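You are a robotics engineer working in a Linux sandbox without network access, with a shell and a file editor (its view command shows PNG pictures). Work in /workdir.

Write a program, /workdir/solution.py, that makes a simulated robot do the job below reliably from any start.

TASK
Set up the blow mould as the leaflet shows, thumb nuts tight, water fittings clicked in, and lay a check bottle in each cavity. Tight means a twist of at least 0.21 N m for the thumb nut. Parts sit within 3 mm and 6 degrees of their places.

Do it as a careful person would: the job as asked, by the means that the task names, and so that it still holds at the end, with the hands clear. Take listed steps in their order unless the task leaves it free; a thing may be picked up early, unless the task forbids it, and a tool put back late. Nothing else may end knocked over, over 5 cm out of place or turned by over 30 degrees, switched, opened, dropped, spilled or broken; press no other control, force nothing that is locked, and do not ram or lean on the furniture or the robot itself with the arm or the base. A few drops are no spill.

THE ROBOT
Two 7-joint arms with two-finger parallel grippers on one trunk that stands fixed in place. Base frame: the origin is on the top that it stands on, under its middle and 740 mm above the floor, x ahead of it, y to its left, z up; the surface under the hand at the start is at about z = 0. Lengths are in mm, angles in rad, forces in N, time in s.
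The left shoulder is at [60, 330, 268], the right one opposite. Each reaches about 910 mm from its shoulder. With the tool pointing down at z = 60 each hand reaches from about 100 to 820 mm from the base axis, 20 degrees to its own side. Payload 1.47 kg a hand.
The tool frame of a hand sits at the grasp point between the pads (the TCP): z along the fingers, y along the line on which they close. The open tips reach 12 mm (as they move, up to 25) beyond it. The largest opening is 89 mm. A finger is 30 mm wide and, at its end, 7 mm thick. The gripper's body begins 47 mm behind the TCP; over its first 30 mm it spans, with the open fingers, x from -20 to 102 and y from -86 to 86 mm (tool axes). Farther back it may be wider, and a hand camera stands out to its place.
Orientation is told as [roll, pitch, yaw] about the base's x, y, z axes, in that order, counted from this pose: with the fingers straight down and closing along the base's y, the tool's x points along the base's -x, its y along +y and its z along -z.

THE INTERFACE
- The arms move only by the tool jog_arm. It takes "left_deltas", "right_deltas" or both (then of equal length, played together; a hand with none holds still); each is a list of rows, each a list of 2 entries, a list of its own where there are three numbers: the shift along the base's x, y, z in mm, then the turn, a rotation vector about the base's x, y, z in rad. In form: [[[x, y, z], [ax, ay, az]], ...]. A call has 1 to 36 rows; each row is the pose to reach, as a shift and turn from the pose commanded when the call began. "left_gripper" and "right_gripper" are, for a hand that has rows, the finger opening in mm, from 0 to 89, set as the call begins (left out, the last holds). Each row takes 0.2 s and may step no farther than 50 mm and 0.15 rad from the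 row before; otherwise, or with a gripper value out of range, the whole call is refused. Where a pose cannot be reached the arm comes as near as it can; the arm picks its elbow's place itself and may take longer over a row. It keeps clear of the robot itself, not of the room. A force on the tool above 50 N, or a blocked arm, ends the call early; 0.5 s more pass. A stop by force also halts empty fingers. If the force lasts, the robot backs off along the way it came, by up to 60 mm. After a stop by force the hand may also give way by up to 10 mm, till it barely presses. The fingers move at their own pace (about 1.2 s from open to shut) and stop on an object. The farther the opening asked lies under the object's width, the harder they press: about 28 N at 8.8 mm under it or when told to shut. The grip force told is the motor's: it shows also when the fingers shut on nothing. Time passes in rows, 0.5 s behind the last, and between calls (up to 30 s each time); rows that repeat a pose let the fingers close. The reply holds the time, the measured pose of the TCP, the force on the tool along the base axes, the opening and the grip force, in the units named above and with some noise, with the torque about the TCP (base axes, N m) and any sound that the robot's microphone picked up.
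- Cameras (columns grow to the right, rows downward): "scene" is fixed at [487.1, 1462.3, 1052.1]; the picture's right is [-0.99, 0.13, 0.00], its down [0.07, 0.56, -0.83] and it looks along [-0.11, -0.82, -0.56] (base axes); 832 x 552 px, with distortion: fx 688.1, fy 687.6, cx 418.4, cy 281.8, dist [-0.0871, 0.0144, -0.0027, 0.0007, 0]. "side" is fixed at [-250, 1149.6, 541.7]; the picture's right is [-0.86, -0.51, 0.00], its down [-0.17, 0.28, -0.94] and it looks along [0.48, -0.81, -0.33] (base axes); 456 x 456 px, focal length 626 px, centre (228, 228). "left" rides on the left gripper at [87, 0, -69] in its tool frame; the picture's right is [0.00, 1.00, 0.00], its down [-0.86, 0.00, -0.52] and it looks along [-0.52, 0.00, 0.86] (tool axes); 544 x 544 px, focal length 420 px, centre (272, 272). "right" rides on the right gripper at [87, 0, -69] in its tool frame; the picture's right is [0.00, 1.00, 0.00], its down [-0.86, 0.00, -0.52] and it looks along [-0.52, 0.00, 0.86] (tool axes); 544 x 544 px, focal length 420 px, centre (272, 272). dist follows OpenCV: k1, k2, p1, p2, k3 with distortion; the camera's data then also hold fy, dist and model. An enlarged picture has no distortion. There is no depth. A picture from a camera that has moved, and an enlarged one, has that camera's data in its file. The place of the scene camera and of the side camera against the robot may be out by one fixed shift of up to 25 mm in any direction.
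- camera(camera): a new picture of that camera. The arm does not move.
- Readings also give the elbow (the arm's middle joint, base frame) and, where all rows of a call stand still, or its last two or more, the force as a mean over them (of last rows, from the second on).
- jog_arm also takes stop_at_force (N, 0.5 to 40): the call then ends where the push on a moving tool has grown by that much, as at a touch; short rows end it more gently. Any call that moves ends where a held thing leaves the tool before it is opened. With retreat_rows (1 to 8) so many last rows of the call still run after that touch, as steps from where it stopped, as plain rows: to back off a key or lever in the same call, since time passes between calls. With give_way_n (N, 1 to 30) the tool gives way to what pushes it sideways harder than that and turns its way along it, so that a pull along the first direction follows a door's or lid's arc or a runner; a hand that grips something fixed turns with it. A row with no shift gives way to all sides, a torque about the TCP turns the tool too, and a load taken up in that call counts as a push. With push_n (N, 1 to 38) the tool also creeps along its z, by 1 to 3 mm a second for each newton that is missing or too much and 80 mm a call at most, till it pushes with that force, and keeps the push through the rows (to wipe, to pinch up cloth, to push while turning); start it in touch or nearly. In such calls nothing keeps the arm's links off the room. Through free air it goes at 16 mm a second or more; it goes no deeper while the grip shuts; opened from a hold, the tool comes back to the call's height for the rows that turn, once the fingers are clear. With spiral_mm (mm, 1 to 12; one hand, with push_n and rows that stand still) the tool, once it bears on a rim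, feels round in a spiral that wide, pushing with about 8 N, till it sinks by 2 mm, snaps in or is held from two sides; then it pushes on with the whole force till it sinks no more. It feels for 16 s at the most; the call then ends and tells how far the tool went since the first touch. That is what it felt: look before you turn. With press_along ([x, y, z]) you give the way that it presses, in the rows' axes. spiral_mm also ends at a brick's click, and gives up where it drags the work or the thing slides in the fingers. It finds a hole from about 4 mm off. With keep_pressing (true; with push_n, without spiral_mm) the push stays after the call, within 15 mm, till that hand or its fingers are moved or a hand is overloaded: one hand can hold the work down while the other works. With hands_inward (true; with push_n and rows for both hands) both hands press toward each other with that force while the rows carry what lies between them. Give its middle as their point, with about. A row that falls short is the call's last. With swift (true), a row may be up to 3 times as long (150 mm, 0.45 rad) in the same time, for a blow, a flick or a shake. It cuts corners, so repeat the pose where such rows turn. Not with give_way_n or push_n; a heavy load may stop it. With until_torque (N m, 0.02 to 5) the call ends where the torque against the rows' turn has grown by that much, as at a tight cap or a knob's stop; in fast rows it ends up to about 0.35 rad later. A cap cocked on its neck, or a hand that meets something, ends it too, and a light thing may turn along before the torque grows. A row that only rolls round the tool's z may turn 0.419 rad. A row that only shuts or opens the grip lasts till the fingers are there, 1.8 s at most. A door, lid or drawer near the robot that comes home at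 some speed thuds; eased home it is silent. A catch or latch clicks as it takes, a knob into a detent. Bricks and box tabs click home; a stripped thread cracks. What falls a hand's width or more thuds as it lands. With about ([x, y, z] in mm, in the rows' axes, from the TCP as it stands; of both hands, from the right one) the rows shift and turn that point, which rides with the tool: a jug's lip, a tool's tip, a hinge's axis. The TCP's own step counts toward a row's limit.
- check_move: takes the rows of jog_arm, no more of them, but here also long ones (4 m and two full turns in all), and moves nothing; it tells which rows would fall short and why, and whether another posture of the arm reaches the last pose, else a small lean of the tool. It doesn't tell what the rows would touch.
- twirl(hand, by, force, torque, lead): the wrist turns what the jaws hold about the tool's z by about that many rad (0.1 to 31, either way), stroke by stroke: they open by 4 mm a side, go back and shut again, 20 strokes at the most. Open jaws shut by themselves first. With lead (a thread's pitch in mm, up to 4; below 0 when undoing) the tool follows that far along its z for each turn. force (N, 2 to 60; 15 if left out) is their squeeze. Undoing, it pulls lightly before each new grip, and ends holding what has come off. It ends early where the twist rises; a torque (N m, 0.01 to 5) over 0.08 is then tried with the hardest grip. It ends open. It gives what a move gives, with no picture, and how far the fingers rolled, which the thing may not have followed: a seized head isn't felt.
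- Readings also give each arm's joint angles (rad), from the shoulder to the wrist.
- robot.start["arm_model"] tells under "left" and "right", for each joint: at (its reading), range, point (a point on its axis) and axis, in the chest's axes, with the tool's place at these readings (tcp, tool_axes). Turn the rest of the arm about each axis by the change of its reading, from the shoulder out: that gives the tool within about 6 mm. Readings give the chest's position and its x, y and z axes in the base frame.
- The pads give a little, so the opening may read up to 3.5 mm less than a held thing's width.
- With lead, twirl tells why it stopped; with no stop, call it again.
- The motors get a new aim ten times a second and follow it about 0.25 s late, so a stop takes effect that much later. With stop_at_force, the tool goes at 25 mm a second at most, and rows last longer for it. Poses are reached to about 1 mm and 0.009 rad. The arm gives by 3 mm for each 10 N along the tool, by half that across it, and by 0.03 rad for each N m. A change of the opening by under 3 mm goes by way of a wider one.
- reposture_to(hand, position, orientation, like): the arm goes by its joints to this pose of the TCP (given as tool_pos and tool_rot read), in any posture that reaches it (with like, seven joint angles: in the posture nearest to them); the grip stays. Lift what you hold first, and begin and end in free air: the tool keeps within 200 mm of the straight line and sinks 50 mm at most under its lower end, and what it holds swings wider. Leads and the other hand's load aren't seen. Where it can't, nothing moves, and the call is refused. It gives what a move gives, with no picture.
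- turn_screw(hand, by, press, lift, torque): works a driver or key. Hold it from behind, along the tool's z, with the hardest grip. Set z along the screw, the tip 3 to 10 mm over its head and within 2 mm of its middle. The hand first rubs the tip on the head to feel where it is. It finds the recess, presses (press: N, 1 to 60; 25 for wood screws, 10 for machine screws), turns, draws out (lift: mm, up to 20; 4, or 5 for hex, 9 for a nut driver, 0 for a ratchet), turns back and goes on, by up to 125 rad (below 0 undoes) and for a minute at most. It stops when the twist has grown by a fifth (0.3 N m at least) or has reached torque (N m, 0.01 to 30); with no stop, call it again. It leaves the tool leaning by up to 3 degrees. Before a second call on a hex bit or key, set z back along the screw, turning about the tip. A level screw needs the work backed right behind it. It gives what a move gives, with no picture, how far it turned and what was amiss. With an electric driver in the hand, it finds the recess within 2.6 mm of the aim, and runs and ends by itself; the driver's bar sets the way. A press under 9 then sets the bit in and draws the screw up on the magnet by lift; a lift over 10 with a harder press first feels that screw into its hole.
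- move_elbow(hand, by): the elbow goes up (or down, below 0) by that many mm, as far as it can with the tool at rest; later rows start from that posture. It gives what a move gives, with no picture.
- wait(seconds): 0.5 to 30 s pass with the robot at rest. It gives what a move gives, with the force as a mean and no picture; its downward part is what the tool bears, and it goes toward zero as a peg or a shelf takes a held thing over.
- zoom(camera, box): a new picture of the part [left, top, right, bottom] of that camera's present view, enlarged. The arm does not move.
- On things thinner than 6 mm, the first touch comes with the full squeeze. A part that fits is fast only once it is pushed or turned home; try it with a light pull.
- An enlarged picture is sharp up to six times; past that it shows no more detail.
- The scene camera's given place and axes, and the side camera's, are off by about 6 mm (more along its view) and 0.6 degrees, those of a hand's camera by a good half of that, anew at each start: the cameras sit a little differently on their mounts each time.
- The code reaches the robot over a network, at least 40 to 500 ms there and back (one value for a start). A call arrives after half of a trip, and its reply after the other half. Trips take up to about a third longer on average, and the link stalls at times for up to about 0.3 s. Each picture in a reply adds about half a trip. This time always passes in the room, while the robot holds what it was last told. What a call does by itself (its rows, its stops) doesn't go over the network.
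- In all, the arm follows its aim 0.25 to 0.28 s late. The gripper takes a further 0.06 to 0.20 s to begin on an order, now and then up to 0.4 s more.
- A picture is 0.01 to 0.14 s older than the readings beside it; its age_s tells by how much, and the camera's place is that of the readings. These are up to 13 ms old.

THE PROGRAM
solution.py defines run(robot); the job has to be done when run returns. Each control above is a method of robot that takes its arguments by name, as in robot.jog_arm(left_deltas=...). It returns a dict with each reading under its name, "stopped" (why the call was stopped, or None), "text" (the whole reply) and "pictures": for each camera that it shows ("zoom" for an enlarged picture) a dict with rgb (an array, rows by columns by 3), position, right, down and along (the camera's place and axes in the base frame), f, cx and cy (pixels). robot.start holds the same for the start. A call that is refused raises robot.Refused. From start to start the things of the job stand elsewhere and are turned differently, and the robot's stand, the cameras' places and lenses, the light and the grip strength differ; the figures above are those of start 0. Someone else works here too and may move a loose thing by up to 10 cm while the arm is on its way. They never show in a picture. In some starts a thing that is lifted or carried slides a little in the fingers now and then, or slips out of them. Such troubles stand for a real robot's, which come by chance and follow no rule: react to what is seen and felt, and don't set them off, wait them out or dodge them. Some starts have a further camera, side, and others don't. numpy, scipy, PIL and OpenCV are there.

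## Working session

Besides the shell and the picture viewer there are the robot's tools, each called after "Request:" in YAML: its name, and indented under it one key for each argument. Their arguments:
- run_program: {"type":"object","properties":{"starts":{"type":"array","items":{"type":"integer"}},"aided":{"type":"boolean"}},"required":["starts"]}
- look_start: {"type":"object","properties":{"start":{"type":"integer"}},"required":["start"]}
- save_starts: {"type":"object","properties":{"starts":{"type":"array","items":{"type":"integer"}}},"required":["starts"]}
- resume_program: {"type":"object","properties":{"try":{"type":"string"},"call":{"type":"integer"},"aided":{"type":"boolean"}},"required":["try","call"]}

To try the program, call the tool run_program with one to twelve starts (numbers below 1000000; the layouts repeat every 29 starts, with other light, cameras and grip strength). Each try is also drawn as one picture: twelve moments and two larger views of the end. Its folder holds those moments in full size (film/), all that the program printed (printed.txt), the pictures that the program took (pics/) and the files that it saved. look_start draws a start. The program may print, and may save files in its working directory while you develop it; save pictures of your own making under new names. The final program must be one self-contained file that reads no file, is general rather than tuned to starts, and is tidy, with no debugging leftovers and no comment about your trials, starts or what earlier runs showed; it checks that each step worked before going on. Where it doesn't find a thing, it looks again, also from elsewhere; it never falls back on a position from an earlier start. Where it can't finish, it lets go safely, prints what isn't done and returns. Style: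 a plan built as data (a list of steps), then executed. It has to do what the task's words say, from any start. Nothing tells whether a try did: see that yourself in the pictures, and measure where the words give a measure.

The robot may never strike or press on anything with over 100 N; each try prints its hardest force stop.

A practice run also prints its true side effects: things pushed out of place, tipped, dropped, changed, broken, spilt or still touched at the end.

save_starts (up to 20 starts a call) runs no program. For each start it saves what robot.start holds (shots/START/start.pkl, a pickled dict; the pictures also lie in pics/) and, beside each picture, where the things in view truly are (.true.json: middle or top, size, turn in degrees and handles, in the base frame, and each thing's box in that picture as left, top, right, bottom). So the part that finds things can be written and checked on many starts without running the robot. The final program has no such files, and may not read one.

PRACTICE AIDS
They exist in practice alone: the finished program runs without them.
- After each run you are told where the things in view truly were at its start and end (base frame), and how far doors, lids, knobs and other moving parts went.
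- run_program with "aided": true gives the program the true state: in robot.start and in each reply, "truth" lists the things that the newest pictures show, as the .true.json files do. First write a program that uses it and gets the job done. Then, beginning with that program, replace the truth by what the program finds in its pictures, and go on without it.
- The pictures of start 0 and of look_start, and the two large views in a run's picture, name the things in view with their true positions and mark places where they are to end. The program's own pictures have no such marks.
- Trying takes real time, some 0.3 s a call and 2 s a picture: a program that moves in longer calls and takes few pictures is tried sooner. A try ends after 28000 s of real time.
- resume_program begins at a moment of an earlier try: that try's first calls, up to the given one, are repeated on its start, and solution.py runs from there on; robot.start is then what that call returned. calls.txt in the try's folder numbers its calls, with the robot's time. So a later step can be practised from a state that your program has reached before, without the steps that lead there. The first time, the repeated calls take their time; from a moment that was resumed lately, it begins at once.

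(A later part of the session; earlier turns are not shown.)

```bash
cd /workdir; cat dev/src/80_work.py dev/src/90_plan.py dev/src/95_run.py; cat dev/x_work.py; cat dev/t_tmp.py; cat dev/lib.py
```

```text
# ---------------------------------------------------------------- doing the steps

ATTEMPTS = 15
TOLERANCE = (2.6, 0.09)     # mm and rad, a little under what the task allows
TIGHT = 0.32                # N m, with a margin over what the task asks
THREAD_LEAD = 1.25
BOTTLE_RADIUS = 23.2
BOTTLE_SPOT = 42.0          # how far from its bottom a bottle is touched


class Worker:
    """Carries out the steps of the plan."""

    def __init__(self, robot):
        self.rig = Rig(robot)
        self.room, self.eyes = self.rig.room, Eyes(self.rig)
        self.planner = Planner(self.rig, self.eyes)
        self.fitted = {}        # the part of each step that is done, by the step's name
        self.fastened = set()   # the names of the steps whose parts were felt to be fast
        self.origin = None      # where the held thing was taken from

    def carry_out(self, step):
        """Work at a step until its part is found to sit in its place."""
        for _ in range(ATTEMPTS):
            thing = self.part_for(step)
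            try:
                if not self.is_done(step, thing):
                    self.advance(step, thing)
            except Trouble as trouble:
                print(f"{step.name}: {trouble}.")
                self.recover(step, thing)
                continue
            if self.is_done(step, thing):
                thing.placed, self.fitted[step.name] = True, thing
                return
        raise Trouble(f"gave up on the {step.name}")

    def review(self, step):
        """See that a step's part has stayed in its place, and take the step up again if it has not."""
        thing = self.fitted[step.name]
        if not self.is_found_in_place(step, thing):
            thing.placed = False
            del self.fitted[step.name]
            self.recover(step, thing)
            self.carry_out(step)

    def goal(self, step, hand=None):
        """A step's place, by one arm's own measure if a hand is given."""
        return self.eyes.mould_for.get(hand, self.eyes.mould.pose) @ step.place

    def sits(self, step, thing):
        return np.less(mismatch(step.kind, thing.pose, self.goal(step, self.rig.hand)), TOLERANCE).all()

    def is_done(self, step, thing):
        return self.sits(step, thing) and (not step.fasten or step.name in self.fastened)

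    def is_on_seat(self, step, thing):
        local = inv(self.goal(step)) @ thing.pose
        return norm(local[:2, 3]) < 3.5 and local[2, 3] < step.entry + 1 and local[2, 2] > 0.96

    def part_for(self, step):
        if all(thing.placed for thing in self.room.all_of(step.kind)):
            self.eyes.search()
        loose = [thing for thing in self.room.all_of(step.kind) if not thing.placed]
        if not loose:
            raise Trouble(f"no {step.kind.name} is to be found")
        return min(loose, key=lambda thing: norm((thing.pose - self.goal(step))[:3, 3]))

    def advance(self, step, thing):
        """Bring a step's part to its place, or at least to where it is easier to take."""
        ends = shifted(self.goal(step), Z * step.drop) @ np.array(step.kind.likes)
        move = self.planner.direct(thing, ends, axial=step.kind is NUT)
        if move is None:
            self.rearrange(thing)
            return
        self.fastened.discard(step.name)
        self.take_hold(thing, move)
        if not (step.fasten and self.is_on_seat(step, thing) and self.rig.is_caught()):
            self.carry(move)
            step.bring(self, step, shifted(move.end.place, -Z * step.drop))
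        if step.fasten:
            step.fasten(self, step)
            self.fastened.add(step.name)
        self.let_go(move.end.opening)
        if not self.is_found_in_place(step, thing, from_here=True):
            raise Trouble(f"the {thing.kind.name} is not found in its place")

    def recover(self, step, thing):
        """Free the hand after some trouble, and find the step's part again."""
        if self.rig.held:
            with contextlib.suppress(Trouble):
                self.put_back()
        self.stand_down()
        if not (thing.kind is BOTTLE and not thing.rechecked and self.feel_for_bottle(step, thing)):
            self.eyes.find_again(thing)

    # ---- checking

    def is_found_in_place(self, step, thing, from_here=False):
        if thing.kind is BOTTLE:
            return self.feel_for_bottle(step, thing) and self.sits(step, thing)
        thing.pose = self.goal(step, self.rig.hand)
        views = [self.rig.view(thing.middle, thing.shape.radius + 14)] if from_here else []
        return self.eyes.measure(thing, views) > 0.55 and self.sits(step, thing)

    def feel_for_bottle(self, step, thing):
        """A bottle hardly shows in its cavity, so touch its top, and ease it home if its mouth rests on the lip.

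        Tells whether it lies there, and notes how.
        """
        rig, goal = self.rig, self.goal(step)
        top = apply(goal, Z * BOTTLE_SPOT) + Z * BOTTLE_RADIUS
        poses = np.array([frame(top + Z * (45 + tip(0)), turn(Z * yaw) @ HAND_DOWN) for yaw in circle(8)])
        rig.reach(poses, np.zeros(len(poses)))
        rig.jaws(0)
        above = rig.aim
        for push in (0, 6, 10):
            if push:
                rig.glide(shifted(rig.aim, -6 * (Z + goal[:3, 2])), 0.8, stop_at_force=push)
                rig.glide(shifted(above, -Z * 30), 10)
            if push or rig.glide(shifted(above, -Z * 30), 4, stop_at_force=2.5):
                rig.glide(shifted(above, -Z * 51), 1, stop_at_force=2.5)
            excess = rig.tool()[2, 3] - tip(0) - top[2]
            if not 1.5 < excess < 13:
                break
        rig.glide(above, 10)
        if -3.5 < excess < 13:
            lean = np.cross(goal[:3, 2], Z) * max(0, excess - 1) / BOTTLE_SPOT
            thing.pose = turned(shifted(goal, Z * min(excess, 1)), lean, goal[:3, 3])
        return -3.5 < excess < 13

    # ---- taking and leaving

    def take_hold(self, thing, move):
        rig, start, grip = self.rig, move.start, move.grip
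        self.planner.failed.append((move.hand, start.place @ grip.pose))
        hover = hover_over(start.place @ grip.pose, start.place, thing.kind)
        rig.travel(move.hand, start.posture, hover, start.opening)
        if rig.gap < start.opening - 1:
            rig.jaws(start.opening)
        seen = self.eyes.sight(thing, 8)
        if seen.merit < 0.45 and not thing.rechecked:
            self.planner.failed.pop()
            raise Trouble(f"the {thing.kind.name} is not where it was")
        place = seen.pose @ inv(thing.pose) @ start.place if seen.merit > 0.45 else start.place
        thing.pose, tool = place, place @ grip.pose
        if rig.hand_clearance(tool[None], start.opening, [thing])[0] < -0.5 or not rig.can_glide(tool):
            raise Trouble(f"the hand does not get at the {thing.kind.name}")
        if not rig.approach(tool, way_out(tool), 16):
            raise Trouble(f"the hand met something on its way to the {thing.kind.name}")
        rig.jaws(0)
        if not -3.5 < rig.gap - grip.width < 2:
            rig.jaws(start.opening)
            raise Trouble(f"the {thing.kind.name} was not gripped squarely")
        self.planner.failed.pop()
        self.origin = start._replace(place=place)
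        rig.take(thing, grip.pose)

    def carry(self, move):
        rig, end, tool = self.rig, move.end, move.end.place @ move.grip.pose
        rig.rise()
        try:
            rig.travel(move.hand, end.posture, hover_over(tool, end.place, rig.held.kind))
        except Trouble:
            self.planner.failed += [(move.hand, tool)] if rig.held else []
            raise

    def set_down(self, stop):
        tool = shifted(stop.place, -Z) @ self.rig.grasp
        self.rig.approach(tool, way_out(tool), 10, force=2.5)
        self.let_go(stop.opening)

    def let_go(self, opening):
        self.rig.held = None
        self.rig.jaws(opening)
        self.rig.rise()

    def rearrange(self, thing):
        """Set a thing down where and how it is easier to take."""
        move = self.planner.by_way_of_bench(thing)
        self.take_hold(thing, move)
        self.carry(move)
        self.eyes.check_grasp()
        self.set_down(move.end)
        self.eyes.find_again(thing)

    def put_back(self):
        """Return what the hand holds to where it was taken from."""
        rig, origin = self.rig, self.origin
        rig.rise()
        rig.travel(rig.hand, origin.posture, hover_over(origin.place @ rig.grasp, origin.place, rig.held.kind))
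        self.set_down(origin)

    def stand_down(self):
        """Lower what the hand still holds until it bears, let go of it and draw the hand clear."""
        rig = self.rig
        rig.held = None
        with contextlib.suppress(Trouble):
            if rig.is_gripping:
                rig.glide(rig.tool())
                rig.glide(shifted(rig.aim, -Z * rig.aim[2, 3]), 4, stop_at_force=3)
                rig.jaws(rig.gap + 10)
            rig.rise()

    # ---- bringing a part onto its seat

    def insert(self, step, place, leads=(), depth=0.0, force=4.0, spiral=3.0):
        """Lower the held part by way of some offsets to depth mm above its place, feeling for the seat at need."""
        rig, thing, hover, first_grasp = self.rig, self.rig.held, self.rig.aim, self.rig.grasp
        for _ in range(3):
            rig.grasp = first_grasp
            self.eyes.check_grasp()
            seat = self.eyes.mould_error(apply(place, thing.shape.middle)) @ place
            lowest = shifted(seat, Z * max(depth, step.drop)) @ rig.grasp
            if rig.hand_clearance(lowest[None], rig.gap, [thing])[0] < -1:
                raise Trouble(f"the {thing.kind.name} has slid too far in the fingers")
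            way = [shifted(seat, offset) @ rig.grasp for offset in leads or [Z * (step.entry + 3)]]
            if all(rig.glide(tool, 4, stop_at_force=force) for tool in way):
                rig.trim()
                if self.lower_to(seat[2, 3] + depth, force) < 1.5:
                    return
                rig.feel_round(spiral)
                if self.lower_to(seat[2, 3] + depth, force) < 2.2:
                    return
            rig.glide(shifted(rig.aim, Z * (hover[2, 3] - rig.aim[2, 3])), 8)
        raise Trouble(f"the {thing.kind.name} does not go in")

    def lower_to(self, height, force):
        """Lower the held part to a height, or until it bears. Gives how far above that height it is then."""
        rig = self.rig
        rig.glide(shifted(rig.aim, Z * (height - 0.7 - rig.held.pose[2, 3])), 1.5, stop_at_force=force)
        return rig.held.pose[2, 3] - height

    def push_to_end(self, step, place):
        """Lower an insert a little short of its end of the pocket, and slide it up to that end."""
        rig, outward = self.rig, self.eyes.mould.pose[:3, 0] * np.sign(step.place[0, 3])
        self.insert(step, shifted(place, -4 * outward), depth=2.5)
        for force in (7, 13):
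            short = (place - rig.held.pose)[:3, 3] @ outward
            if short > 1.2:
                rig.glide(shifted(rig.tool(), Z * (place[2, 3] + 1.5 - rig.held.pose[2, 3])))
                rig.glide(shifted(rig.aim, (short + force / 3) * outward), 1, stop_at_force=force)
        self.lower_to(place[2, 3], 5)

    def lay_on_stud(self, step, place):
        """Bring a bar down beside the inserts' blocks, and in over its stud."""
        aside, over_stud = 3 * self.eyes.mould.pose[:3, 0] * np.sign(step.place[0, 3]), STUD_TOP - MOULD_TOP + 2
        self.insert(step, place, [Z * (step.entry + 5) + aside, Z * over_stud + aside, Z * over_stud], depth=1)

    def start_thread(self, step, place):
        """Set a nut on its stud, and turn it under a light push until it holds."""
        rig, nut = self.rig, self.rig.held
        for _ in range(2):
            self.insert(step, place, depth=7.4, force=3, spiral=2)
            if rig.roll_room() < 2.7:
                rig.roll(rig.roll_room() - 2.7, nut.middle)
            for _ in range(5):
                if rig.lean(-0.8 * Z)[2] > 3:
                    break
            rig.roll(2.5, nut.middle)
            if rig.is_caught():
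                return
            rig.rise()
        raise Trouble("the thumb nut does not take the thread")

    def set_in_port(self, step, place):
        self.insert(step, place, depth=6)

    def lay_in_cavity(self, step, place):
        """Bring a bottle's bottom up to the base insert while its mouth is still above the neck's lip, and lower it."""
        rig, along = self.rig, self.eyes.mould.pose[:3, 0]
        self.insert(step, shifted(place, 3 * along), depth=15.5, force=2.5)
        for _ in range(3):
            if rig.glide(shifted(rig.aim, -13 * along), 0.8, stop_at_force=2.5):
                raise Trouble("the check bottle does not meet the base insert")
            if self.lower_to(place[2, 3] + step.drop - 1.3, 2.5) < 2:
                return
            rig.glide(shifted(rig.aim, 2 * Z))

    # ---- making a part fast

    def tighten(self, step):
        """Take a centred grip on a nut that is on its thread, and turn it until it is tight."""
        rig, nut = self.rig, self.rig.held
        rig.held = None
        rig.jaws(rig.gap + 9)
        axis = self.goal(step, rig.hand)[:3, 3] * (1, 1, 0)
        upright = turned(rig.aim, swing(rig.aim[:3, 2], -Z), axis)[:3, :3]
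        rig.glide(frame(axis + Z * (nut.pose[2, 3] + 5 + tip(nut.kind.holds[0].width)), upright), 2, stop_at_force=5)
        for _ in range(6):
            stop = rig.command("twirl", None, hand=rig.hand, by=20, lead=THREAD_LEAD, torque=TIGHT)["stopped"]
            if stop and "torque asked for" in stop:
                return
            if stop:
                break
        raise Trouble(f"the thumb nut does not get tight ({stop})")

    def click_in(self, step):
        """Press a fitting home, giving way sideways, and try it with a light pull."""
        rig, force = self.rig, np.zeros(3)
        for _ in range(14):
            force = rig.lean(0.2 * force * (1, 1, 0) - 1.5 * Z)
            if force[2] > (10 if rig.has_snapped else 25):
                break
        if not rig.is_caught():
            raise Trouble(f"the {step.kind.name} does not click in")
# ---------------------------------------------------------------- the plan

# place: the part's pose in the mould's frame. entry: how far above it the part meets its seat's rim.
# bring, fasten: how it gets there and how it is made fast. drop: how far above its place it may be let go.
Step = namedtuple("Step", "name kind place entry bring fasten drop", defaults=[Worker.insert, None, 0])
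BLUE_SIDE, RED_SIDE = SIDES
SIDE_NAMES = {BLUE_SIDE: "on the blue side", RED_SIDE: "on the red side"}
STUD_NAMES = {1: "on the far stud", -1: "on the near stud"}


def in_pocket(kind, x, side, **how):
    return Step(f"{kind.name} {SIDE_NAMES[side]}", kind, frame((x, side * POCKET_Y, POCKET_FLOOR)), **how)


def on_stud(kind, end, height, **how):
    return Step(f"{kind.name} {STUD_NAMES[end]}", kind, frame((end * STUD_X, 0, MOULD_TOP + height)), **how)


def in_hole(kind, x, side, spigot, **how):
    return Step(f"{kind.name} {SIDE_NAMES[side]}", kind, frame((x, side * HOLE_Y, MOULD_TOP - spigot)), spigot, **how)


def in_cavity(kind, x, side, **how):
    place = frame((x, side * POCKET_Y, POCKET_FLOOR + INSERT_HEIGHT - 0.7), turn(Y * np.pi / 2))
    return Step(f"{kind.name} {SIDE_NAMES[side]}", kind, place, **how)


PLAN = [
    *(in_pocket(BASE, -49.25, side, entry=15.4, bring=Worker.push_to_end) for side in SIDES),
    *(in_pocket(NECK, 44.75, side, entry=15.4, bring=Worker.push_to_end) for side in SIDES),
    *(in_pocket(BODY, -4.5, side, entry=INSERT_HEIGHT) for side in SIDES),
    *(on_stud(BAR, end, 4.1, entry=22.5, bring=Worker.lay_on_stud, drop=3) for end in SIDES),
    *(on_stud(NUT, end, 8.1, entry=10.1, bring=Worker.start_thread, fasten=Worker.tighten) for end in SIDES),
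    in_hole(BLUE, PORT_X, BLUE_SIDE, 11, bring=Worker.set_in_port, fasten=Worker.click_in),
    in_hole(RED, PORT_X, RED_SIDE, 11, bring=Worker.set_in_port, fasten=Worker.click_in),
    *(in_hole(BUSH, -side * GUIDE_X, side, 12.9) for side in SIDES),
    *(in_hole(PIN, side * GUIDE_X, side, 12.8) for side in SIDES),
    *(in_cavity(BOTTLE, -37.2, side, entry=24, bring=Worker.lay_in_cavity, drop=6.7) for side in SIDES),
]
UNCLAMPED = [step for step in PLAN if step.kind in (BLUE, RED, BUSH, PIN, BOTTLE)]
def run(robot):
    worker = Worker(robot)
    try:
        worker.eyes.survey()
        for step in PLAN:
            worker.carry_out(step)
        for step in UNCLAMPED:
            worker.review(step)
    except Trouble as trouble:
        print(f"Stopped: {trouble}.")
    finally:
        worker.stand_down()
        for step in PLAN:
            if step.name not in worker.fitted:
                print(f"Not done: {step.name}.")
exec(open('/workdir/dev/x_log.py').read())
import resource,traceback,re,sys,io
VERB=open('verbose.txt','w')
def vp(*a): print(*a,file=VERB,flush=True)
NC=[0]; TRUTH={}
class Spy:
    def __init__(s,r): s.r=r; s.start=r.start; s.Refused=r.Refused
    def __getattr__(s,n):
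        f=getattr(s.r,n)
        def g(**k):
            try: out=f(**k)
            except s.Refused as e:
                r=W[0].rig; vp('   REFUSED',n,r.hand,'from',r.joints(),r.tool()[:3,3],'to',np.array(k.get('like',0)),np.array(k.get('position',0)),'gap',r.gap,'held',r.held and r.held.kind.name,e); raise
            NC[0]+=1
            if 'truth' in out: TRUTH['now']=out['truth']
            if n in('jog_arm','twirl','reposture_to'):
                h=W[0].rig.hand; d=k.get(h+'_deltas'); opts={a:b for a,b in k.items() if not a.endswith('_deltas') and a not in('like','orientation','position','hand')}
                extra=[l.replace('the force on the tool changed by as much as was asked; the commanded pose now lies on the row\'s line, as far along as the tool got','touch') for l in out['text'].split('\n') if l.strip() and 'joints allow' not in l and not l.startswith(HANDS[h=='left']+'_') and not re.match(r'(t|left_\w+( angles)?|right_\w+( angles)?|chest \w+):',l)]
                vp('   #%d'%NC[0],n[:5],h[0],np.round(d[-1][0],1) if d else '',len(d) if d else '',opts or '','->',np.array(out[h+'_tool_pos']),'E',(np.array(out[h+'_tool_pos'])-(W[0].rig.aim[:3,3]+d[-1][0] if d else k.get('position',out[h+'_tool_pos']))).round(1),'F',np.array(out[h+'_contact_force']),'gap',out[h+'_finger_gap'],' | '.join(extra)[:400])
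            return out
        return g
W=[]
def wrap(cls,name,after):
    f=getattr(cls,name)
    def g(self,*a,**k):
        pre=self.rig.grasp.copy() if self.rig.grasp is not None else None; t=time.time()
        r=f(self,*a,**k); after(self,a,r,pre,time.time()-t); return r
    setattr(cls,name,g)
def tilt(p): return np.degrees(np.arccos(np.clip(-p[2,2],-1,1)))
def a_direct(s,a,m,pre,t):
    if m: vp(' move',a[0].kind.name,a[0].middle.round(),'%s c%.1f(%.1f %.1f %.1f) tilt %.0f->%.0f open %.0f tip %s end %s %.0fs'%(m.hand,m.cost,m.grip.cost,m.start.cost,m.end.cost,tilt(m.start.place@m.grip.pose),tilt(m.end.place@m.grip.pose),m.start.opening-m.grip.width,(m.grip.pose[:3,3]+tip(m.grip.width)*m.grip.pose[:3,2]).round(0),m.end.place[:3,3].round(0),t))
wrap(Planner,'direct',a_direct)
def a_sight(s,a,r,pre,t):
    vp('  sight v%d'%r.views[0].n,a[0].kind.name,'shift',r.middle-a[0].middle,'turn %.3f'%mismatch(r.kind,r.pose,a[0].pose)[1],'merit %.2f'%r.merit); LOG.setdefault('sights',[]).append((r.views[0].n,r.kind.name,a[0].pose,r.pose,[(x.kind.name,x.pose) for x in s.room.besides(a[0])]))
wrap(Eyes,'sight',a_sight)
_agree=agreement; LAST=[]
def agreement(*a,**k):
    r=_agree(*a,**k); LAST.append(r); del LAST[:-3]; return r
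_cg=Eyes.check_grasp
def true_near(th):
    c=[t for t in TRUTH.get('now') or [] if t.get('name')==th.kind.name and 'centre' in t]
    if not c: return None
    return min(c,key=lambda t:norm(np.array(t['centre'])-th.middle))
def cg(s):
    pre=s.rig.grasp.copy(); th=s.rig.held; room=[(x.kind.name,x.pose) for x in s.room.besides(th)]
    try: _cg(s)
    finally:
        tool=LASTV[0].tool; d=inv(s.rig.grasp)@pre; m=apply(inv(pre),th.shape.middle); t=true_near(th)
        tr='' if not t else 'true slide %s tilt %s'%(apply(inv(tool),t['centre'])-m,t.get('tilt'))
        p1=tool@inv(s.rig.grasp)
        vp('  grasp v%d'%(len(LOG['views'])-1),th.kind.name,'slide',apply(d,m)-m,'turn',(rotvec(d[:3,:3])*1000).round(),'agree %.2f'%_agree(th.shape,p1,[LASTV[0]],s.room.besides(th)),tr); LOG.setdefault('grasps',[]).append((len(LOG['views'])-1,th.kind.name,tool@inv(pre),p1,room))
Eyes.check_grasp=cg
LASTV=[None]; _v2=Rig.view
def v2(s,*a,**k): LASTV[0]=_v2(s,*a,**k); return LASTV[0]
Rig.view=v2
_ms=Eyes.measure
def ms(s,th,views=()):
    p0=th.pose; r=_ms(s,th,views); t=true_near(th); m0=apply(p0,th.shape.middle)
    vp('  measure v%d'%(len(LOG['views'])-1),th.kind.name,'off',th.middle-m0,'turn %.3f'%mismatch(th.kind,th.pose,p0)[1],'merit %.2f'%r,'' if not t else 'true off %s tilt %s'%(t['centre']-m0,t.get('tilt')))
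    LOG.setdefault('sights',[]).append((len(LOG['views'])-1,th.kind.name,p0,th.pose,[(x.kind.name,x.pose) for x in s.room.besides(th)])); return r
Eyes.measure=ms
wrap(Worker,'feel_for_bottle',lambda s,a,r,pre,t: vp('  feel',r,'excess %.1f'%(a[1].pose[2,3]-s.goal(a[0])[2,3])))
wrap(Eyes,'mould_error',lambda s,a,r,pre,t: vp('  mould v%d'%(len(LOG['views'])-1),'vs own',apply(r@s.mould.pose@inv(s.mould_for[s.rig.hand]),a[0])-a[0],'vs mean',apply(r,a[0])-a[0],'yaw %.1f'%(1000*yaw_of(r)),'agree %.2f'%LAST[-1]))
_print=print
def print(*a,**k):
    if 'file' in k: return _print(*a,**k)
    vp(*a)
    if not str(a[0]).startswith('  identify'): _print('#%d'%NC[0],*a,**k)
_co=Worker.carry_out
def snap(w): pickle.dump(dict(room=[(x.kind.name,x.pose,x.placed,x.merit) for x in w.room.things],cams={h:vars(c) for h,c in w.rig.cameras.items()},mf=w.eyes.mould_for,bench=w.eyes.bench,aims=w.rig.aims,hand=w.rig.hand,parked=w.rig.parked,fitted={k:w.room.things.index(t) for k,t in w.fitted.items()},start={k:W[1][k] for k in('arm_model','chest position')},call=NC[0],tool=w.rig.tool()),open('snap%d.pkl'%NC[0],'wb'))
def co(s,step):
    if 'surveyed' not in LOG: LOG['surveyed']=[(x.kind.name,x.pose) for x in s.room.things]; LOG['bench']=s.eyes.bench
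    vp('== STEP',step.name,'call',NC[0],'real %.0f'%(time.time()-T0)); snap(s); _co(s,step)
Worker.carry_out=co
_init=Worker.__init__
def init(s,robot):
    W.append(s); W.append(robot.start)
    import os
    if 'arm_model' not in robot.start or robot.start['t']>1:
        kinds={k.name:k for k in (*SMALL_KINDS,BAR,MOULD,TRAY,BAR_REST,LEAFLET,ARM_COLUMN,POLE)}
        d=pickle.load(open(open('/workdir/dev/resume.txt').read().strip(),'rb')); robot.start={**robot.start,**d['start']}; W[1]=robot.start
        robot.start['pictures']={h:dict(position=[0,0,0],right=X,down=Y,along=Z) for h in HANDS}
        _init(s,robot); s.room.things[:]=[Thing(kinds[n],p,placed=pl,merit=m) for n,p,pl,m in d['room']]
        for h,c in d['cams'].items(): vars(s.rig.cameras[h]).update(c)
        s.eyes.mould=s.room.all_of(MOULD)[0]; s.eyes.mould_for=d['mf']; s.eyes.bench=d['bench']; s.rig.hand=d['hand']; s.rig.parked=set(); NC[0]=d['call']
        s.fitted={k:s.room.things[i] for k,i in d['fitted'].items()}; s.eyes.survey=lambda:None; s.fastened=set(s.fitted)
        co0=Worker.carry_out; Worker.carry_out=lambda self,st: None if st.name in self.fitted else co0(self,st)
    else: _init(s,robot)
Worker.__init__=init
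_run=run
def run(robot):
    try: _run(Spy(robot))
    except Exception: print(traceback.format_exc())
    finally: save(W[0].rig)
    _print(' '*1200); _print('fitted',len(W[0].fitted),'calls',NC[0],'views',len(LOG['views']),'real %.0f cpu %.0f mem %d'%(time.time()-T0,time.process_time(),resource.getrusage(0).ru_maxrss/1000))
exec(open('/workdir/dev/lib.py').read())
class Rob:
    def __init__(s,l): s.start=startpkl(l)
def show(m,th):
    a,b=m.start.place@m.grip.pose,m.end.place@m.grip.pose
    return '%s c%.1f(%.1f %.1f %.1f) tilt %.0f->%.0f open %.0f tcp %s end %s'%(m.hand[0],m.cost,m.grip.cost,m.start.cost,m.end.cost,np.degrees(np.arccos(-a[2,2]*.99999)),np.degrees(np.arccos(-b[2,2]*.99999)),m.start.opening-m.grip.width,(m.grip.pose[:3,3]+tip(m.grip.width)*m.grip.pose[:3,2]).round(0),m.end.place[:3,3].round(0))
def setup(run,snap):
    g=Log(run); l=int(run.split('start')[1])%29; d=pickle.load(open('/workdir/runs/%s/snap%d.pkl'%(run,snap),'rb'))
    rig=Rig(Rob(l)); rig.arms=g.arms; rig.room=g.room([(n,p) for n,p,_,_ in d['room']]); eyes=Eyes(rig); eyes.bench=d['bench']; eyes.mould=rig.room.all_of(MOULD)[0]
    return rig,eyes,Planner(rig,eyes)
if __name__=='__main__':
    rig,eyes,P=setup('028_start14',401)
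    for t in rig.room.things: print(t.kind.name,t.middle.round(0),round(np.degrees(yaw_of(t.pose))))
    th=min(rig.room.all_of(NUT),key=lambda t:norm(t.middle-(152,-301,7)))
    starts=squared(th)@np.array(NUT.likes); print(th.pose)
    import collections; st=collections.Counter(); t=time.time()
    for grip in grips(NUT):
        c,o=P.elbow_room(th,grip,starts,(7,4.5,3))
        if not np.isfinite(c.min()): st['room']+=1; continue
        if not fits_in_hand(NUT,grip): st['fit']+=1; continue
        r=[P.best_stop(h,th,grip,starts,c,o).cost for h in HANDS]
        tl=starts[c.argmin()]@grip.pose
        print('grip %.1f'%grip.cost,'tip',(grip.pose[:3,3]+tip(grip.width)*grip.pose[:3,2]).round(0),'tilt %.0f'%np.degrees(np.arccos(-tl[2,2])),'n',np.isfinite(c).sum(),'c %.1f'%c.min(),np.round(r,1),'z',tl[:3,2],'x',tl[:3,0])
    print(st,time.time()-t)
import sys,time,pickle,glob; sys.path.insert(0,'/workdir/dev')
for _f in sorted(glob.glob('/workdir/dev/src/*.py')): exec(compile(open(_f).read(),_f,'exec'))
from mont import mont,load
np.set_printoptions(precision=2,suppress=True,linewidth=200)
CORR0={'left':frame([-.64,-3.15,7.04],turn(np.array([1.24,.68,6.39])*1e-3)),'right':frame([-.79,1.54,0],turn(np.array([-.16,.39,-.19])*1e-3))}
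def bright(view,s=1): return cv2.resize((255*(view.rgb/255.)**.7).astype(np.uint8),None,fx=s,fy=s)
def draw(view,shape,pose,im=None,col=(0,255,0),others=(),s=1):
    if im is None: im=bright(view,s)
    e=view.visible_edges(shape,pose,others)
    for u in view.project(apply(pose,e[:,:3])): cv2.circle(im,tuple(((u+.5)*s-.5).round().astype(int).tolist()),1,col,-1)
    return im
def startpkl(s): return pickle.load(open(f'/workdir/shots/{s}/start.pkl','rb'))
ALLK={k.name:k for k in (*SMALL_KINDS,BAR,MOULD,TRAY,BAR_REST,LEAFLET,ARM_COLUMN,POLE)}
class Log:
        if not path.endswith('.pkl'): path=sorted(glob.glob('/workdir/runs/%s*'%path))[0]+'/log.pkl'
        s.L=L=pickle.load(open(path,'rb')); s._v={}
        def cam(h,c):
            k=object.__new__(Camera); k.shift,k.spin=np.zeros(3),np.eye(3)
            if isinstance(c,dict): k.correction,k.tint=c['correction'],c['tint']
            else: k.correction,k.tint=c[1],c[2]
            return k
        s.cams={h:cam(h,c) for h,c in L['cameras'].items()}
        s.arms={h:Arm(L['start'],h) for h in HANDS}
    def view(s,n):
        if n not in s._v:
            d=s.L['views'][n]; g=d['given']
            pic=dict(right=g[:3,0],down=g[:3,1],along=g[:3,2],position=g[:3,3],f=d['f'],cx=d['centre'][0]+.5,cy=d['centre'][1]+.5,rgb=cv2.imdecode(d['rgb'],1))
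            s._v[n]=View(pic,s.cams[d['hand']],fingers(round(d['gap'])),d['balls'])
        return s._v[n]
    def room(s,lst=None):
        r=Room(s.arms.values()); r.things=[Thing(ALLK[n],p.copy()) for n,p in (s.L['room'] if lst is None else lst)]; return r
```

```bash
cd /workdir; grep -n "STEP" runs/034_start15/verbose.txt | tail -5; awk '/== STEP clamp bar on the near/,0' runs/034_start15/verbose.txt | cut -c1-220 | head -60; ls runs/034_start15 runs/034_start15/pics | head -40; ls runs/034_start15/pics | tail -30
```

```text
193:== STEP neck insert on the red side call 224 real 506
228:== STEP body insert on the blue side call 258 real 586
249:== STEP body insert on the red side call 279 real 632
281:== STEP clamp bar on the far stud call 311 real 720
303:== STEP clamp bar on the near stud call 333 real 763
== STEP clamp bar on the near stud call 333 real 763
 move clamp bar [517.  53.  16.] right c1.7(1.3 0.1 0.2) tilt 0->0 open 14 tip [ 0.  0. -2.] end [237.  -0.  47.] 1s
   #334 jog_a r [0. 0. 0.] 1 {'right_gripper': 44.0} -> [337.6  -9.9 179.9] E [ 0.7 -0.  -0.3] F [-0.5  0.5 -1.3] gap 43.7 right_mean force: [0.23, -0.01, -0.19]
   #335 repos r    -> [516.9  53.8 101.7] E [-0.   0.8 -0.5] F [-0.6 -0.6  0.1] gap 43.7 
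  sight v92 clamp bar shift [-0.6  0.2  0. ] turn 0.005 merit 0.92
   #338 jog_a r [ -0.6   0.2 -47. ] 10 {'stop_at_force': 4.0} -> [516.5  53.2  55.6] E [ 0.2 -0.   0.4] F [ 0.3  0.1 -0.6] gap 43.7 
   #339 jog_a r [  0.   0. -16.] 7 {'stop_at_force': 4.0} -> [516.2  53.4  38.9] E [-0.1  0.2 -0.3] F [-1.  0.  0.] gap 43.7 
   #340 jog_a r [0. 0. 0.] 1 {'right_gripper': 0.0} -> [516.4  53.5  39.4] E [0.1 0.3 0.2] F [0.  0.8 0.4] gap 30.3 right_mean force: [0.21, -0.31, 0.03]
   #341 jog_a r [ 0.   0.  63.3] 13 {'stop_at_force': 15} -> [515.9  53.3 103.3] E [-0.4  0.1  0.8] F [ 0.4 -0.5 -4.3] gap 30.3 
   #342 repos r    -> [236.5  -0.1 102.6] E [-0.5  0.2  0.4] F [ 0.2 -0.4  0.5] gap 0.0 stopped (right hand): the held thing left the tool; the commanded pose is now the measured one
clamp bar on the near stud: the clamp bar slipped out of the fingers.
   #343 repos r    -> [216.2  75.9 278.4] E [-0.1  0.1  0.6] F [0.4 0.9 0.4] gap 0.0 
   #344 jog_a r [0. 0. 0.] 1 {'right_gripper': 89.0} -> [216.5  75.8 277.4] E [ 0.2  0.  -0.4] F [-0.5 -0.8  0. ] gap 88.7 right_mean force: [-0.15, 0.24, -0.32]
   #346 repos r    -> [312.6 -21.  278.2] E [-0.2 -0.3  0.4] F [ 0.1 -0.6 -0.3] gap 88.7 
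  identify#21 ['bar'] [237.  -0.  73.] -> None 3.5s
   #348 repos r    -> [180.9 -56.3 278.4] E [-0.  -0.3  0.6] F [-0.5  0.3 -0.2] gap 88.7 
  identify#22 ['bar'] [237.  -0.  73.] -> None 4.0s
   #350 repos r    -> [276.1 -70.  345.7] E [ 0.6  0.3 -0.1] F [ 0.   0.7 -1. ] gap 88.7 
   #352 repos r    -> [275.3  69.9 345.7] E [-0.2  0.2 -0.1] F [ 0.4  0.  -0.4] gap 88.7 
   #354 repos r    -> [ 501.6 -210.6  406.9] E [ 0.3 -1.2  0.2] F [0.6 0.6 0.8] gap 88.7 
   #355 repos r    -> [ 442.1 -594.   452.1] E [-1.  -1.7  0.4] F [0.1 0.  0.3] gap 88.7 
   #356 repos r    -> [ 115.2 -831.8  408.4] E [-1.8 -0.4 -0.8] F [-0.4  0.2 -0.2] gap 88.7 
   #357 repos l    -> [282.1 669.9 432. ] E [-0.2 -0.1  0.1] F [-0.3  0.  -0.7] gap 88.7 
   #358 repos l    -> [349.4 499.5 395.5] E [ 0.5 -0.3 -0.3] F [-0.6  0.4 -0.2] gap 88.7 
   #360 repos l    -> [348.4 249.8 396. ] E [-0.5  0.   0.2] F [-1.2 -0.4 -0.3] gap 88.7 
   #362 repos l    -> [348.3  -1.1 395.8] E [-0.6 -0.9 -0. ] F [-0.5 -0.4 -0.2] gap 88.7 
   #364 repos l    -> [489.8 443.4 467.5] E [0.  0.2 0.2] F [0.9 0.4 0.3] gap 88.7 
   #365 repos l    -> [115.8 831.8 409.3] E [-1.2  0.2  0.1] F [ 0.  -0.6  0.4] gap 88.7 
   #366 repos r    -> [ 376.7 -558.2  428. ] E [0.2 0.3 0.2] F [-0.2 -0.2  0. ] gap 88.7 
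   #367 repos r    -> [ 349.2 -250.   395.7] E [ 0.3  0.2 -0.1] F [-0.4  0.2  0.8] gap 88.7 
   #369 repos r    -> [ 349.2 -500.3  395.2] E [ 0.3 -0.1 -0.6] F [ 0.4 -0.3 -0.2] gap 88.7 
clamp bar on the near stud: no hand gets hold of the clamp bar.
   #371 repos r    -> [589.6  14.1 220.5] E [ 0.6 -1.  -0.1] F [-0.7 -0.4  0.3] gap 88.7 
   #373 repos r    -> [513.  146.8 220.7] E [ 0.1 -0.2  0.1] F [-1.  -0.2  0.2] gap 88.7 
  identify#23 ['bar'] [569.  91.  16.] -> clamp bar [573.   57.2  47.6] tilt 61 merit 0.46 6.8s
   #375 repos r    -> [583.8  68.2 266.4] E [-0.4 -0.2  0.1] F [ 0.3 -0.5  0. ] gap 88.7 
  identify#24 ['bar'] [569.  91.  16.] -> None 2.6s
   #377 repos r    -> [549.7  42.8 291. ] E [ 0.   0.2 -0.1] F [-1.2  0.   0.6] gap 88.7 
   #378 repos r    -> [487.7   9.8 345.6] E [ 0.6  0.  -0.2] F [ 0.3 -0.6 -0.8] gap 88.7 
   #380 repos r    -> [ 539.4 -441.9  495.8] E [-0.5 -0.9 -0.4] F [ 0.4  0.3 -1. ] gap 88.7 
   #381 repos r    -> [ 116.  -831.6  408.2] E [-1.  -0.2 -1. ] F [0.9 0.7 0. ] gap 88.7 
   #382 repos l    -> [465.5 530.3 470.5] E [-0.1  0.1  0.2] F [-0.3 -0.2 -0.8] gap 88.7 
   #383 repos l    -> [487.8 161.7 346.4] E [-1.1  0.5  0.6] F [-0.2  1.   0.5] gap 88.7 
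clamp bar on the near stud: no hand gets hold of the clamp bar.
   #385 repos l    -> [494.6  73.9 220.7] E [-0.3  0.9  0.1] F [0.  0.4 0.9] gap 88.7 
   #387 repos l    -> [591.1  17.8 220.4] E [-0.3  0.5 -0.2] F [ 0.2 -0.5 -0.3] gap 88.7 
  identify#25 ['bar'] [571.  93.  16.] -> clamp bar [584.7  65.9  54.2] tilt 168 merit 0.62 4.5s
   #389 repos l    -> [588.4  80.9 272.7] E [-0.4 -0.3 -0.1] F [-0.4  0.3 -0.3] gap 88.7 
  identify#26 ['bar'] [571.  93.  16.] -> None 4.0s
   #391 repos l    -> [487.3  34.7 346. ] E [ 0.2 -0.2  0.2] F [0.  0.8 0.2] gap 88.7 
   #393 repos l    -> [488.6 163.8 345.7] E [-0.3  0.4 -0.1] F [ 0.2 -0.9 -0.8] gap 88.7 
clamp bar on the near stud: no hand gets hold of the clamp bar.
   #395 repos l    -> [495.1  72.8 220.2] E [ 0.1 -0.3 -0.4] F [0.4 0.1 0.6] gap 88.7 
   #397 repos l    -> [591.7  17.5 221. ] E [0.2 0.2 0.4] F [ 0.1  0.1 -0.1] gap 88.7 
  identify#27 ['bar'] [571.  93.  16.] -> clamp bar [584.7  65.8  54.5] tilt 168 merit 0.61 4.5s
   #399 repos l    -> [588.9  81.3 272.6] E [ 0.1  0.1 -0.6] F [ 0.8 -0.5 -1.1] gap 88.7 
  identify#28 ['bar'] [571.  93.  16.] -> None 4.3s
   #401 repos l    -> [487.2  35.  345.2] E [ 0.1  0.1 -0.6] F [ 0.2 -0.3  0.2] gap 88.7 
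   #403 repos l    -> [488.3 163.8 345.7] E [-0.6  0.3 -0.1] F [-0.6  0.1  0.2] gap 88.7 
clamp bar on the near stud: no hand gets hold of the clamp bar.
runs/034_start15:
calls.txt
film
film.png
log.pkl
pics
printed.txt
snap127.pkl
snap174.pkl
snap200.pkl
snap224.pkl
snap258.pkl
snap279.pkl
snap311.pkl
snap333.pkl
solution.py
verbose.txt

runs/034_start15/pics:
000_left.json
000_left.png
000_right.json
000_right.png
000_scene.json
000_scene.png
000_side.json
000_side.png
005_right.json
005_right.png
012_left.json
012_left.png
015_left.json
015_left.png
018_left.json
018_left.png
020_left.json
020_left.png
027_right.json
027_right.png
030_right.json
543_zoom.json
543_zoom.png
545_zoom.json
545_zoom.png
548_zoom.json
548_zoom.png
550_left.json
550_left.png
552_left.json
552_left.png
554_zoom.json
554_zoom.png
556_zoom.json
556_zoom.png
558_zoom.json
558_zoom.png
560_left.json
560_left.png
562_left.json
562_left.png
564_zoom.json
564_zoom.png
567_zoom.json
567_zoom.png
569_zoom.json
569_zoom.png
571_left.json
571_left.png
573_left.json
573_left.png
```

```bash
cd /workdir; cat dev/t_v.py; cat dev/t_id.py; cat dev/x_log.py; grep -n -B12 -A3 "not found in its place" runs/034_start16/verbose.txt | cut -c1-200
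```

```text
exec(open('/workdir/dev/lib.py').read())
ims=[]
for a in sys.argv[1:]:
    run,ks=a.split(':'); g=Log(run); recs={r[0]:r for r in g.L.get('sights',[])+g.L.get('grasps',[])}
    for k in ks.split(','):
        raw=k.endswith('r'); k=int(k.rstrip('r')); v=g.view(k)
        if k in recs and not raw:
            _,n,p0,p1,room=recs[k]; room=g.room(room).things
            im=draw(v,ALLK[n].shape,p0,col=(255,0,0),others=room); ims.append(draw(v,ALLK[n].shape,p1,im,others=room))
        else: ims.append(bright(v))
mont(ims,3,sz=544)
exec(open('/workdir/dev/lib.py').read())
ims=[]
for a in sys.argv[1:]:
    run,k=a.split(':'); g=Log(run); d=g.L['ident'][int(k)]; room=g.room(d['room']); V=[g.view(i) for i in d['views']]
    t=time.time(); th=identify([ALLK[n] for n in d['kinds']],d['point'],V,room)
    print(a,d['point'],th and (th.kind.name,th.middle,th.pose[:3,2],'merit %.2f agree %.2f touch %.1f'%(merit(th,V,room),agreement(th.shape,th.pose,V,room.things),room.touch(th))),'%.1fs'%(time.time()-t))
    for v in V: ims.append(draw(v,th.shape,th.pose,others=room.things) if th else bright(v))
mont(ims,4,sz=420)
# dev logging hooks
import pickle,time
np.set_printoptions(precision=2,suppress=True,linewidth=200)
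LOG={'views':[],'ident':[]}; T0=time.time()
def _slim(v): return dict(rgb=v.rgb,given=v.given,f=v.f,centre=v.centre,hand=v.hand,tool=v.screens[0].pose,gap=v.gap,balls=v.balls)
_view=Rig.view
def _v(self,*a,**k):
    v=_view(self,*a,**k); v.hand=self.hand; v.gap=self.gap; v.n=len(LOG['views']); d=_slim(v); d['rgb']=cv2.imencode('.png',v.rgb)[1]; LOG['views'].append(d); return v
Rig.view=_v
_identify=identify
def identify(kinds,point,views,room):
    t=time.time(); th=_identify(kinds,point,views,room)
    LOG['ident'].append(dict(kinds=[k.name for k in kinds],point=point,views=[v.n for v in views],room=[(x.kind.name,x.pose) for x in room.things],got=th and (th.kind.name,th.pose)))
    print('  identify#%d'%(len(LOG['ident'])-1),[k.name.split()[-1 if k.name.startswith(('guide','thumb','check','clamp')) else 0] for k in kinds],point.round(),'->',th and '%s %s tilt %.0f merit %.2f'%(th.kind.name,th.middle.round(1),np.degrees(angle(th.pose[:3,:3]@th.kind.rests[0],Z)),th.merit),'%.1fs'%(time.time()-t)); return th
def save(rig):
    LOG['room']=[(x.kind.name,x.pose) for x in rig.room.things]; LOG['cameras']={h:vars(c) for h,c in rig.cameras.items()}; LOG['start']={k:rig.robot.start[k] for k in('arm_model','chest position')}
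    pickle.dump(LOG,open('log.pkl','wb'))
295-  grasp v83 clamp bar slide [-0.24 -0.34 -0.21] turn [-0. -2. -1.] agree 0.82 true slide [ 1.26 -0.25  0.25] tilt 0
296-  mould v84 vs own [-0.7   0.71 -0.  ] vs mean [-0.3  1.  -0. ] yaw -0.2 agree 0.83
297-   #316 jog_a l [ 2.4  1.1 -7.3] 2 {'stop_at_force': 4.0} -> [375.4 152.   95. ] E [-0.4  0.3  0.1] F [ 0.  -0.1 -3.5] gap 30.2 
298-   #317 jog_a l [ 0.   0.  -7.3] 2 {'stop_at_force': 4.0} -> [376.1 151.4  87.8] E [ 0.3 -0.3  0.2] F [-1.3 -0.2 -4. ] gap 30.2 
299-   #318 jog_a l [-3. -0.  0.] 1 {'stop_at_force': 4.0} -> [373.3 151.4  87. ] E [ 0.5 -0.3 -0.6] F [-1.2  0.2 -3.4] gap 30.2 
300-   #319 jog_a l [-0.3  0.2  0.4] 1  -> [373.  151.4  88. ] E [ 0.5 -0.5  0.1] F [-0.1  0.6 -3.5] gap 30.2 
301-   #320 jog_a l [  0.    0.  -20.3] 14 {'stop_at_force': 4.0} -> [372.8 152.1  67.5] E [ 0.3  0.2 -0.1] F [ 0.3  0.7 -3.1] gap 30.2 
302-   #321 jog_a l [0. 0. 0.] 1 {'left_gripper': 40.0} -> [372.8 152.   67.6] E [ 0.3  0.1 -0. ] F [ 0.2  0.4 -1. ] gap 39.8 left_mean force: [-0.04, 0.11, -0.78]
303-   #322 jog_a l [-0.   0.  31.3] 7 {'stop_at_force': 15} -> [372.6 151.8  99.1] E [ 0.1 -0.1  0.2] F [-0.9  0.3  0.8] gap 39.8 
304-   #324 repos l    -> [400.8 177.6 180.5] E [0.5 0.2 0.3] F [ 0.4  1.  -0.1] gap 39.8 
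305-   #325 jog_a l [0. 0. 0.] 1 {'left_gripper': 89.0} -> [400.8 177.6 180.6] E [0.5 0.2 0.4] F [-0.3 -0.2  0. ] gap 88.6 left_mean force: [-0.06, 0.11, -0.1]
306-  measure v86 clamp bar off [-1.18  0.41  0.91] turn 0.196 merit 0.80 true off [-0.83 -0.9  -0.1 ] tilt 0
307:clamp bar on the far stud: the clamp bar is not found in its place.
308-   #327 repos l    -> [428.2 207.5 249.2] E [-0.2  0.5 -0.4] F [ 0.6 -0.6  0.1] gap 88.6 
309-   #329 repos l    -> [296.2 130.7 249.5] E [-0.3 -0.2 -0.1] F [-0.6  0.6  0.2] gap 88.6 
310-  identify#20 ['bar'] [373. 151.  45.] -> clamp bar [372.8 150.3  45.5] tilt 0 merit 0.71 0.7s
--
321-   #340 repos l    -> [237.  150.  102.3] E [-0.2 -0.3  0.1] F [-0.5  0.1 -2.2] gap 30.1 
322-  grasp v90 clamp bar slide [-0.03 -0.33 -0.02] turn [-0. -6. -2.] agree 0.87 true slide [ 1.32 -0.45 -0.27] tilt 0
323-  mould v91 vs own [-0.72  1.07  0.  ] vs mean [-0.33  1.29  0.  ] yaw 0.7 agree 0.82
324-   #343 jog_a l [-3.7  1.5 -8.3] 3 {'stop_at_force': 4.0} -> [233.5 151.7  93.9] E [-0.1 -0.1  0. ] F [ 0.5 -1.3 -4.2] gap 30.1 
325-   #344 jog_a l [ 0.   0.  -7.3] 2 {'stop_at_force': 4.0} -> [233.4 151.4  87. ] E [-0.2 -0.4  0.4] F [ 0.2 -0.6 -4.3] gap 30.1 
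326-   #345 jog_a l [3. 0. 0.] 1 {'stop_at_force': 4.0} -> [236.4 151.8  86.5] E [-0.2  0.  -0.1] F [-0.2  0.8 -3.4] gap 30.1 
327-   #346 jog_a l [  0.    0.  -19.8] 14 {'stop_at_force': 4.0} -> [236.8 151.9  66.8] E [0.2 0.1 0. ] F [ 0.5  0.1 -3.3] gap 30.1 
328-   #347 jog_a l [0. 0. 0.] 1 {'left_gripper': 40.0} -> [236.8 151.9  66.8] E [0.2 0.1 0. ] F [-0.1  0.3 -0.8] gap 39.5 left_mean force: [0.24, 0.18, -1.1]
329-   #348 jog_a l [-0.   0.  32.2] 7 {'stop_at_force': 15} -> [236.7 151.8  99.1] E [0.1 0.  0.1] F [-0.5  0.8 -0.5] gap 39.5 
330-   #350 repos l    -> [264.2 177.3 180.1] E [ 0.1  0.1 -0.1] F [0.4 0.7 0.9] gap 39.5 
331-   #351 jog_a l [0. 0. 0.] 1 {'left_gripper': 89.0} -> [264.2 177.3 180.1] E [ 0.1  0.1 -0.1] F [0.4 0.4 0.6] gap 88.8 left_mean force: [-0.1, -0.15, -0.18]
332-  measure v93 clamp bar off [-0.9  -0.8   0.78] turn 0.139 merit 0.82 true off [-0.63 -0.7  -0.1 ] tilt 0
333:clamp bar on the near stud: the clamp bar is not found in its place.
334-   #353 repos l    -> [292.5 205.7 249.3] E [ 0.1  0.1 -0.2] F [-1.1  0.7 -0.5] gap 88.8 
335-   #355 repos l    -> [257.2  73.5 249.3] E [ 0.1 -0.3 -0.2] F [ 0.4 -0.2 -0.1] gap 88.8 
336-  identify#21 ['bar'] [237. 150.  45.] -> clamp bar [236.5 150.4  45.2] tilt 0 merit 0.77 0.5s
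--
517-  grasp v121 guide bush slide [-0.17 -0.32 -0.17] turn [-1.  4.  0.] agree 0.85 true slide [ 1.56  0.25 -0.2 ] tilt 1
518-  mould v122 vs own [-1.66 -0.65  0.  ] vs mean [-1.33 -0.4   0.  ] yaw -0.1 agree 0.83
519-   #539 jog_a l [ -1.   -0.7 -32.3] 9 {'stop_at_force': 4.0} -> [287.5 280.6  85.4] E [-0.2 -0.4 -0.3] F [ 0.1  0.2 -0.6] gap 20.2 
520-   #540 jog_a l [0.1 0.2 0.2] 1  -> [287.9 280.7  85.7] E [ 0.  -0.5 -0.2] F [-0.4  0.1 -0.5] gap 20.2 
521-   #541 jog_a l [  0.    0.  -16.6] 12 {'stop_at_force': 4.0} -> [288.6 280.7  82.7] E [ 0.7 -0.5 13.4] F [-0.9  0.1 -0.8] gap 20.2 stopped in row 4 (left hand): touch
522-   #542 jog_a l [0. 0. 0.] 2 {'push_n': 9, 'spiral_mm': 3.0, 'press_along': [0, 0, -1]} -> [287.5 280.3  69.3] E [ -0.4  -0.9 -13.4] F [-0.4  1.5  0.9] gap 20.2 left_mean force: [-2.77, 0.02, 5.77
523-   #543 jog_a l [ 0.   0.  -0.1] 1 {'stop_at_force': 4.0} -> [287.4 280.3  69.4] E [-0.1  0.   0.2] F [ 0.1  1.6 -0.1] gap 20.2 
524-   #544 jog_a l [0. 0. 0.] 1 {'left_gripper': 30.0} -> [287.4 280.3  69.3] E [-0.1  0.   0.1] F [-0.3 -0.4 -0.4] gap 30.3 left_mean force: [-0.12, 0.2, 0.1]
525-   #545 jog_a l [ 0.  -0.1 30.5] 7 {'stop_at_force': 15} -> [287.3 280.4  99.6] E [-0.2  0.2 -0.2] F [-0.2  0.3  0.6] gap 30.3 
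526-   #547 repos l    -> [287.5 242.2 180.7] E [ 0.3 -0.4  0. ] F [0.3 0.5 0. ] gap 30.3 
527-   #548 jog_a l [0. 0. 0.] 1 {'left_gripper': 89.0} -> [287.7 242.2 181. ] E [ 0.5 -0.4  0.3] F [-0.3 -0.5 -0.1] gap 88.7 left_mean force: [0.04, 0.07, 0.1]
528-  measure v124 guide bush off [-0.31 -0.45  2.74] turn 0.025 merit 0.73 true off [-0.5  -0.76  0.45] tilt 0
529:guide bush on the blue side: the guide bush is not found in its place.
530-   #550 repos l    -> [297.3 202.9 252.1] E [-0.3  0.7  0.2] F [ 0.1 -0.5  0.7] gap 88.7 
531-   #552 repos l    -> [332.6 334.5 251.3] E [-0.3  0.5 -0.6] F [ 0.1 -0.4  1.4] gap 88.7 
532-  identify#23 ['bush'] [277. 278.  47.] -> guide bush [277.3 278.1  46.6] tilt 0 merit 0.77 0.3s
```

```bash
cd /workdir; python3 dev/t_v.py 034_start16:85,86,92,93,123,124; cp v/a.png v/b.png; python3 dev/t_id.py 034_start15:23 034_start15:25 ; sed -n 308,312p runs/034_start16/verbose.txt; sed -n 336,338p runs/034_start16/verbose.txt;  sed -n 532,535p runs/034_start16/verbose.txt
```

```text
034_start15:23 [568.62  91.23  16.  ] None 6.7s
034_start15:25 [571.01  93.39  16.  ] ('clamp bar', array([584.72,  65.85,  54.17]), array([-0.2 ,  0.06, -0.98]), 'merit 0.62 agree 0.62 touch -1.5') 4.9s
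   #327 repos l    -> [428.2 207.5 249.2] E [-0.2  0.5 -0.4] F [ 0.6 -0.6  0.1] gap 88.6 
   #329 repos l    -> [296.2 130.7 249.5] E [-0.3 -0.2 -0.1] F [-0.6  0.6  0.2] gap 88.6 
  identify#20 ['bar'] [373. 151.  45.] -> clamp bar [372.8 150.3  45.5] tilt 0 merit 0.71 0.7s
== STEP clamp bar on the near stud call 330 real 781
 move clamp bar [521. 196.  16.] left c2.0(1.3 0.1 0.6) tilt 0->0 open 14 tip [ 0. -0.  2.] end [237. 150.  47.] 1s
  identify#21 ['bar'] [237. 150.  45.] -> clamp bar [236.5 150.4  45.2] tilt 0 merit 0.77 0.5s
== STEP thumb nut on the far stud call 356 real 835
 move thumb nut [335. -43.  13.] right c4.9(2.8 1.2 0.6) tilt 28->15 open 14 tip [1. 0. 9.] end [ 440. -378.    0.] 4s
  identify#23 ['bush'] [277. 278.  47.] -> guide bush [277.3 278.1  46.6] tilt 0 merit 0.77 0.3s
== STEP guide bush on the red side call 553 real 1620
 move guide bush [ 259. -327.   21.] left c1.4(1.1 0.1 0.1) tilt 0->0 open 14 tip [ 0.  0. 18.] end [333.  23.  27.] 2s
   #554 jog_a l [0. 0. 0.] 1 {'left_gripper': 34.0} -> [332.6 334.3 251.3] E [-0.3  0.3 -0.6] F [ 0.7 -0.5  0.1] gap 33.7 left_mean force: [0.28, 0.11, 0.07]
```

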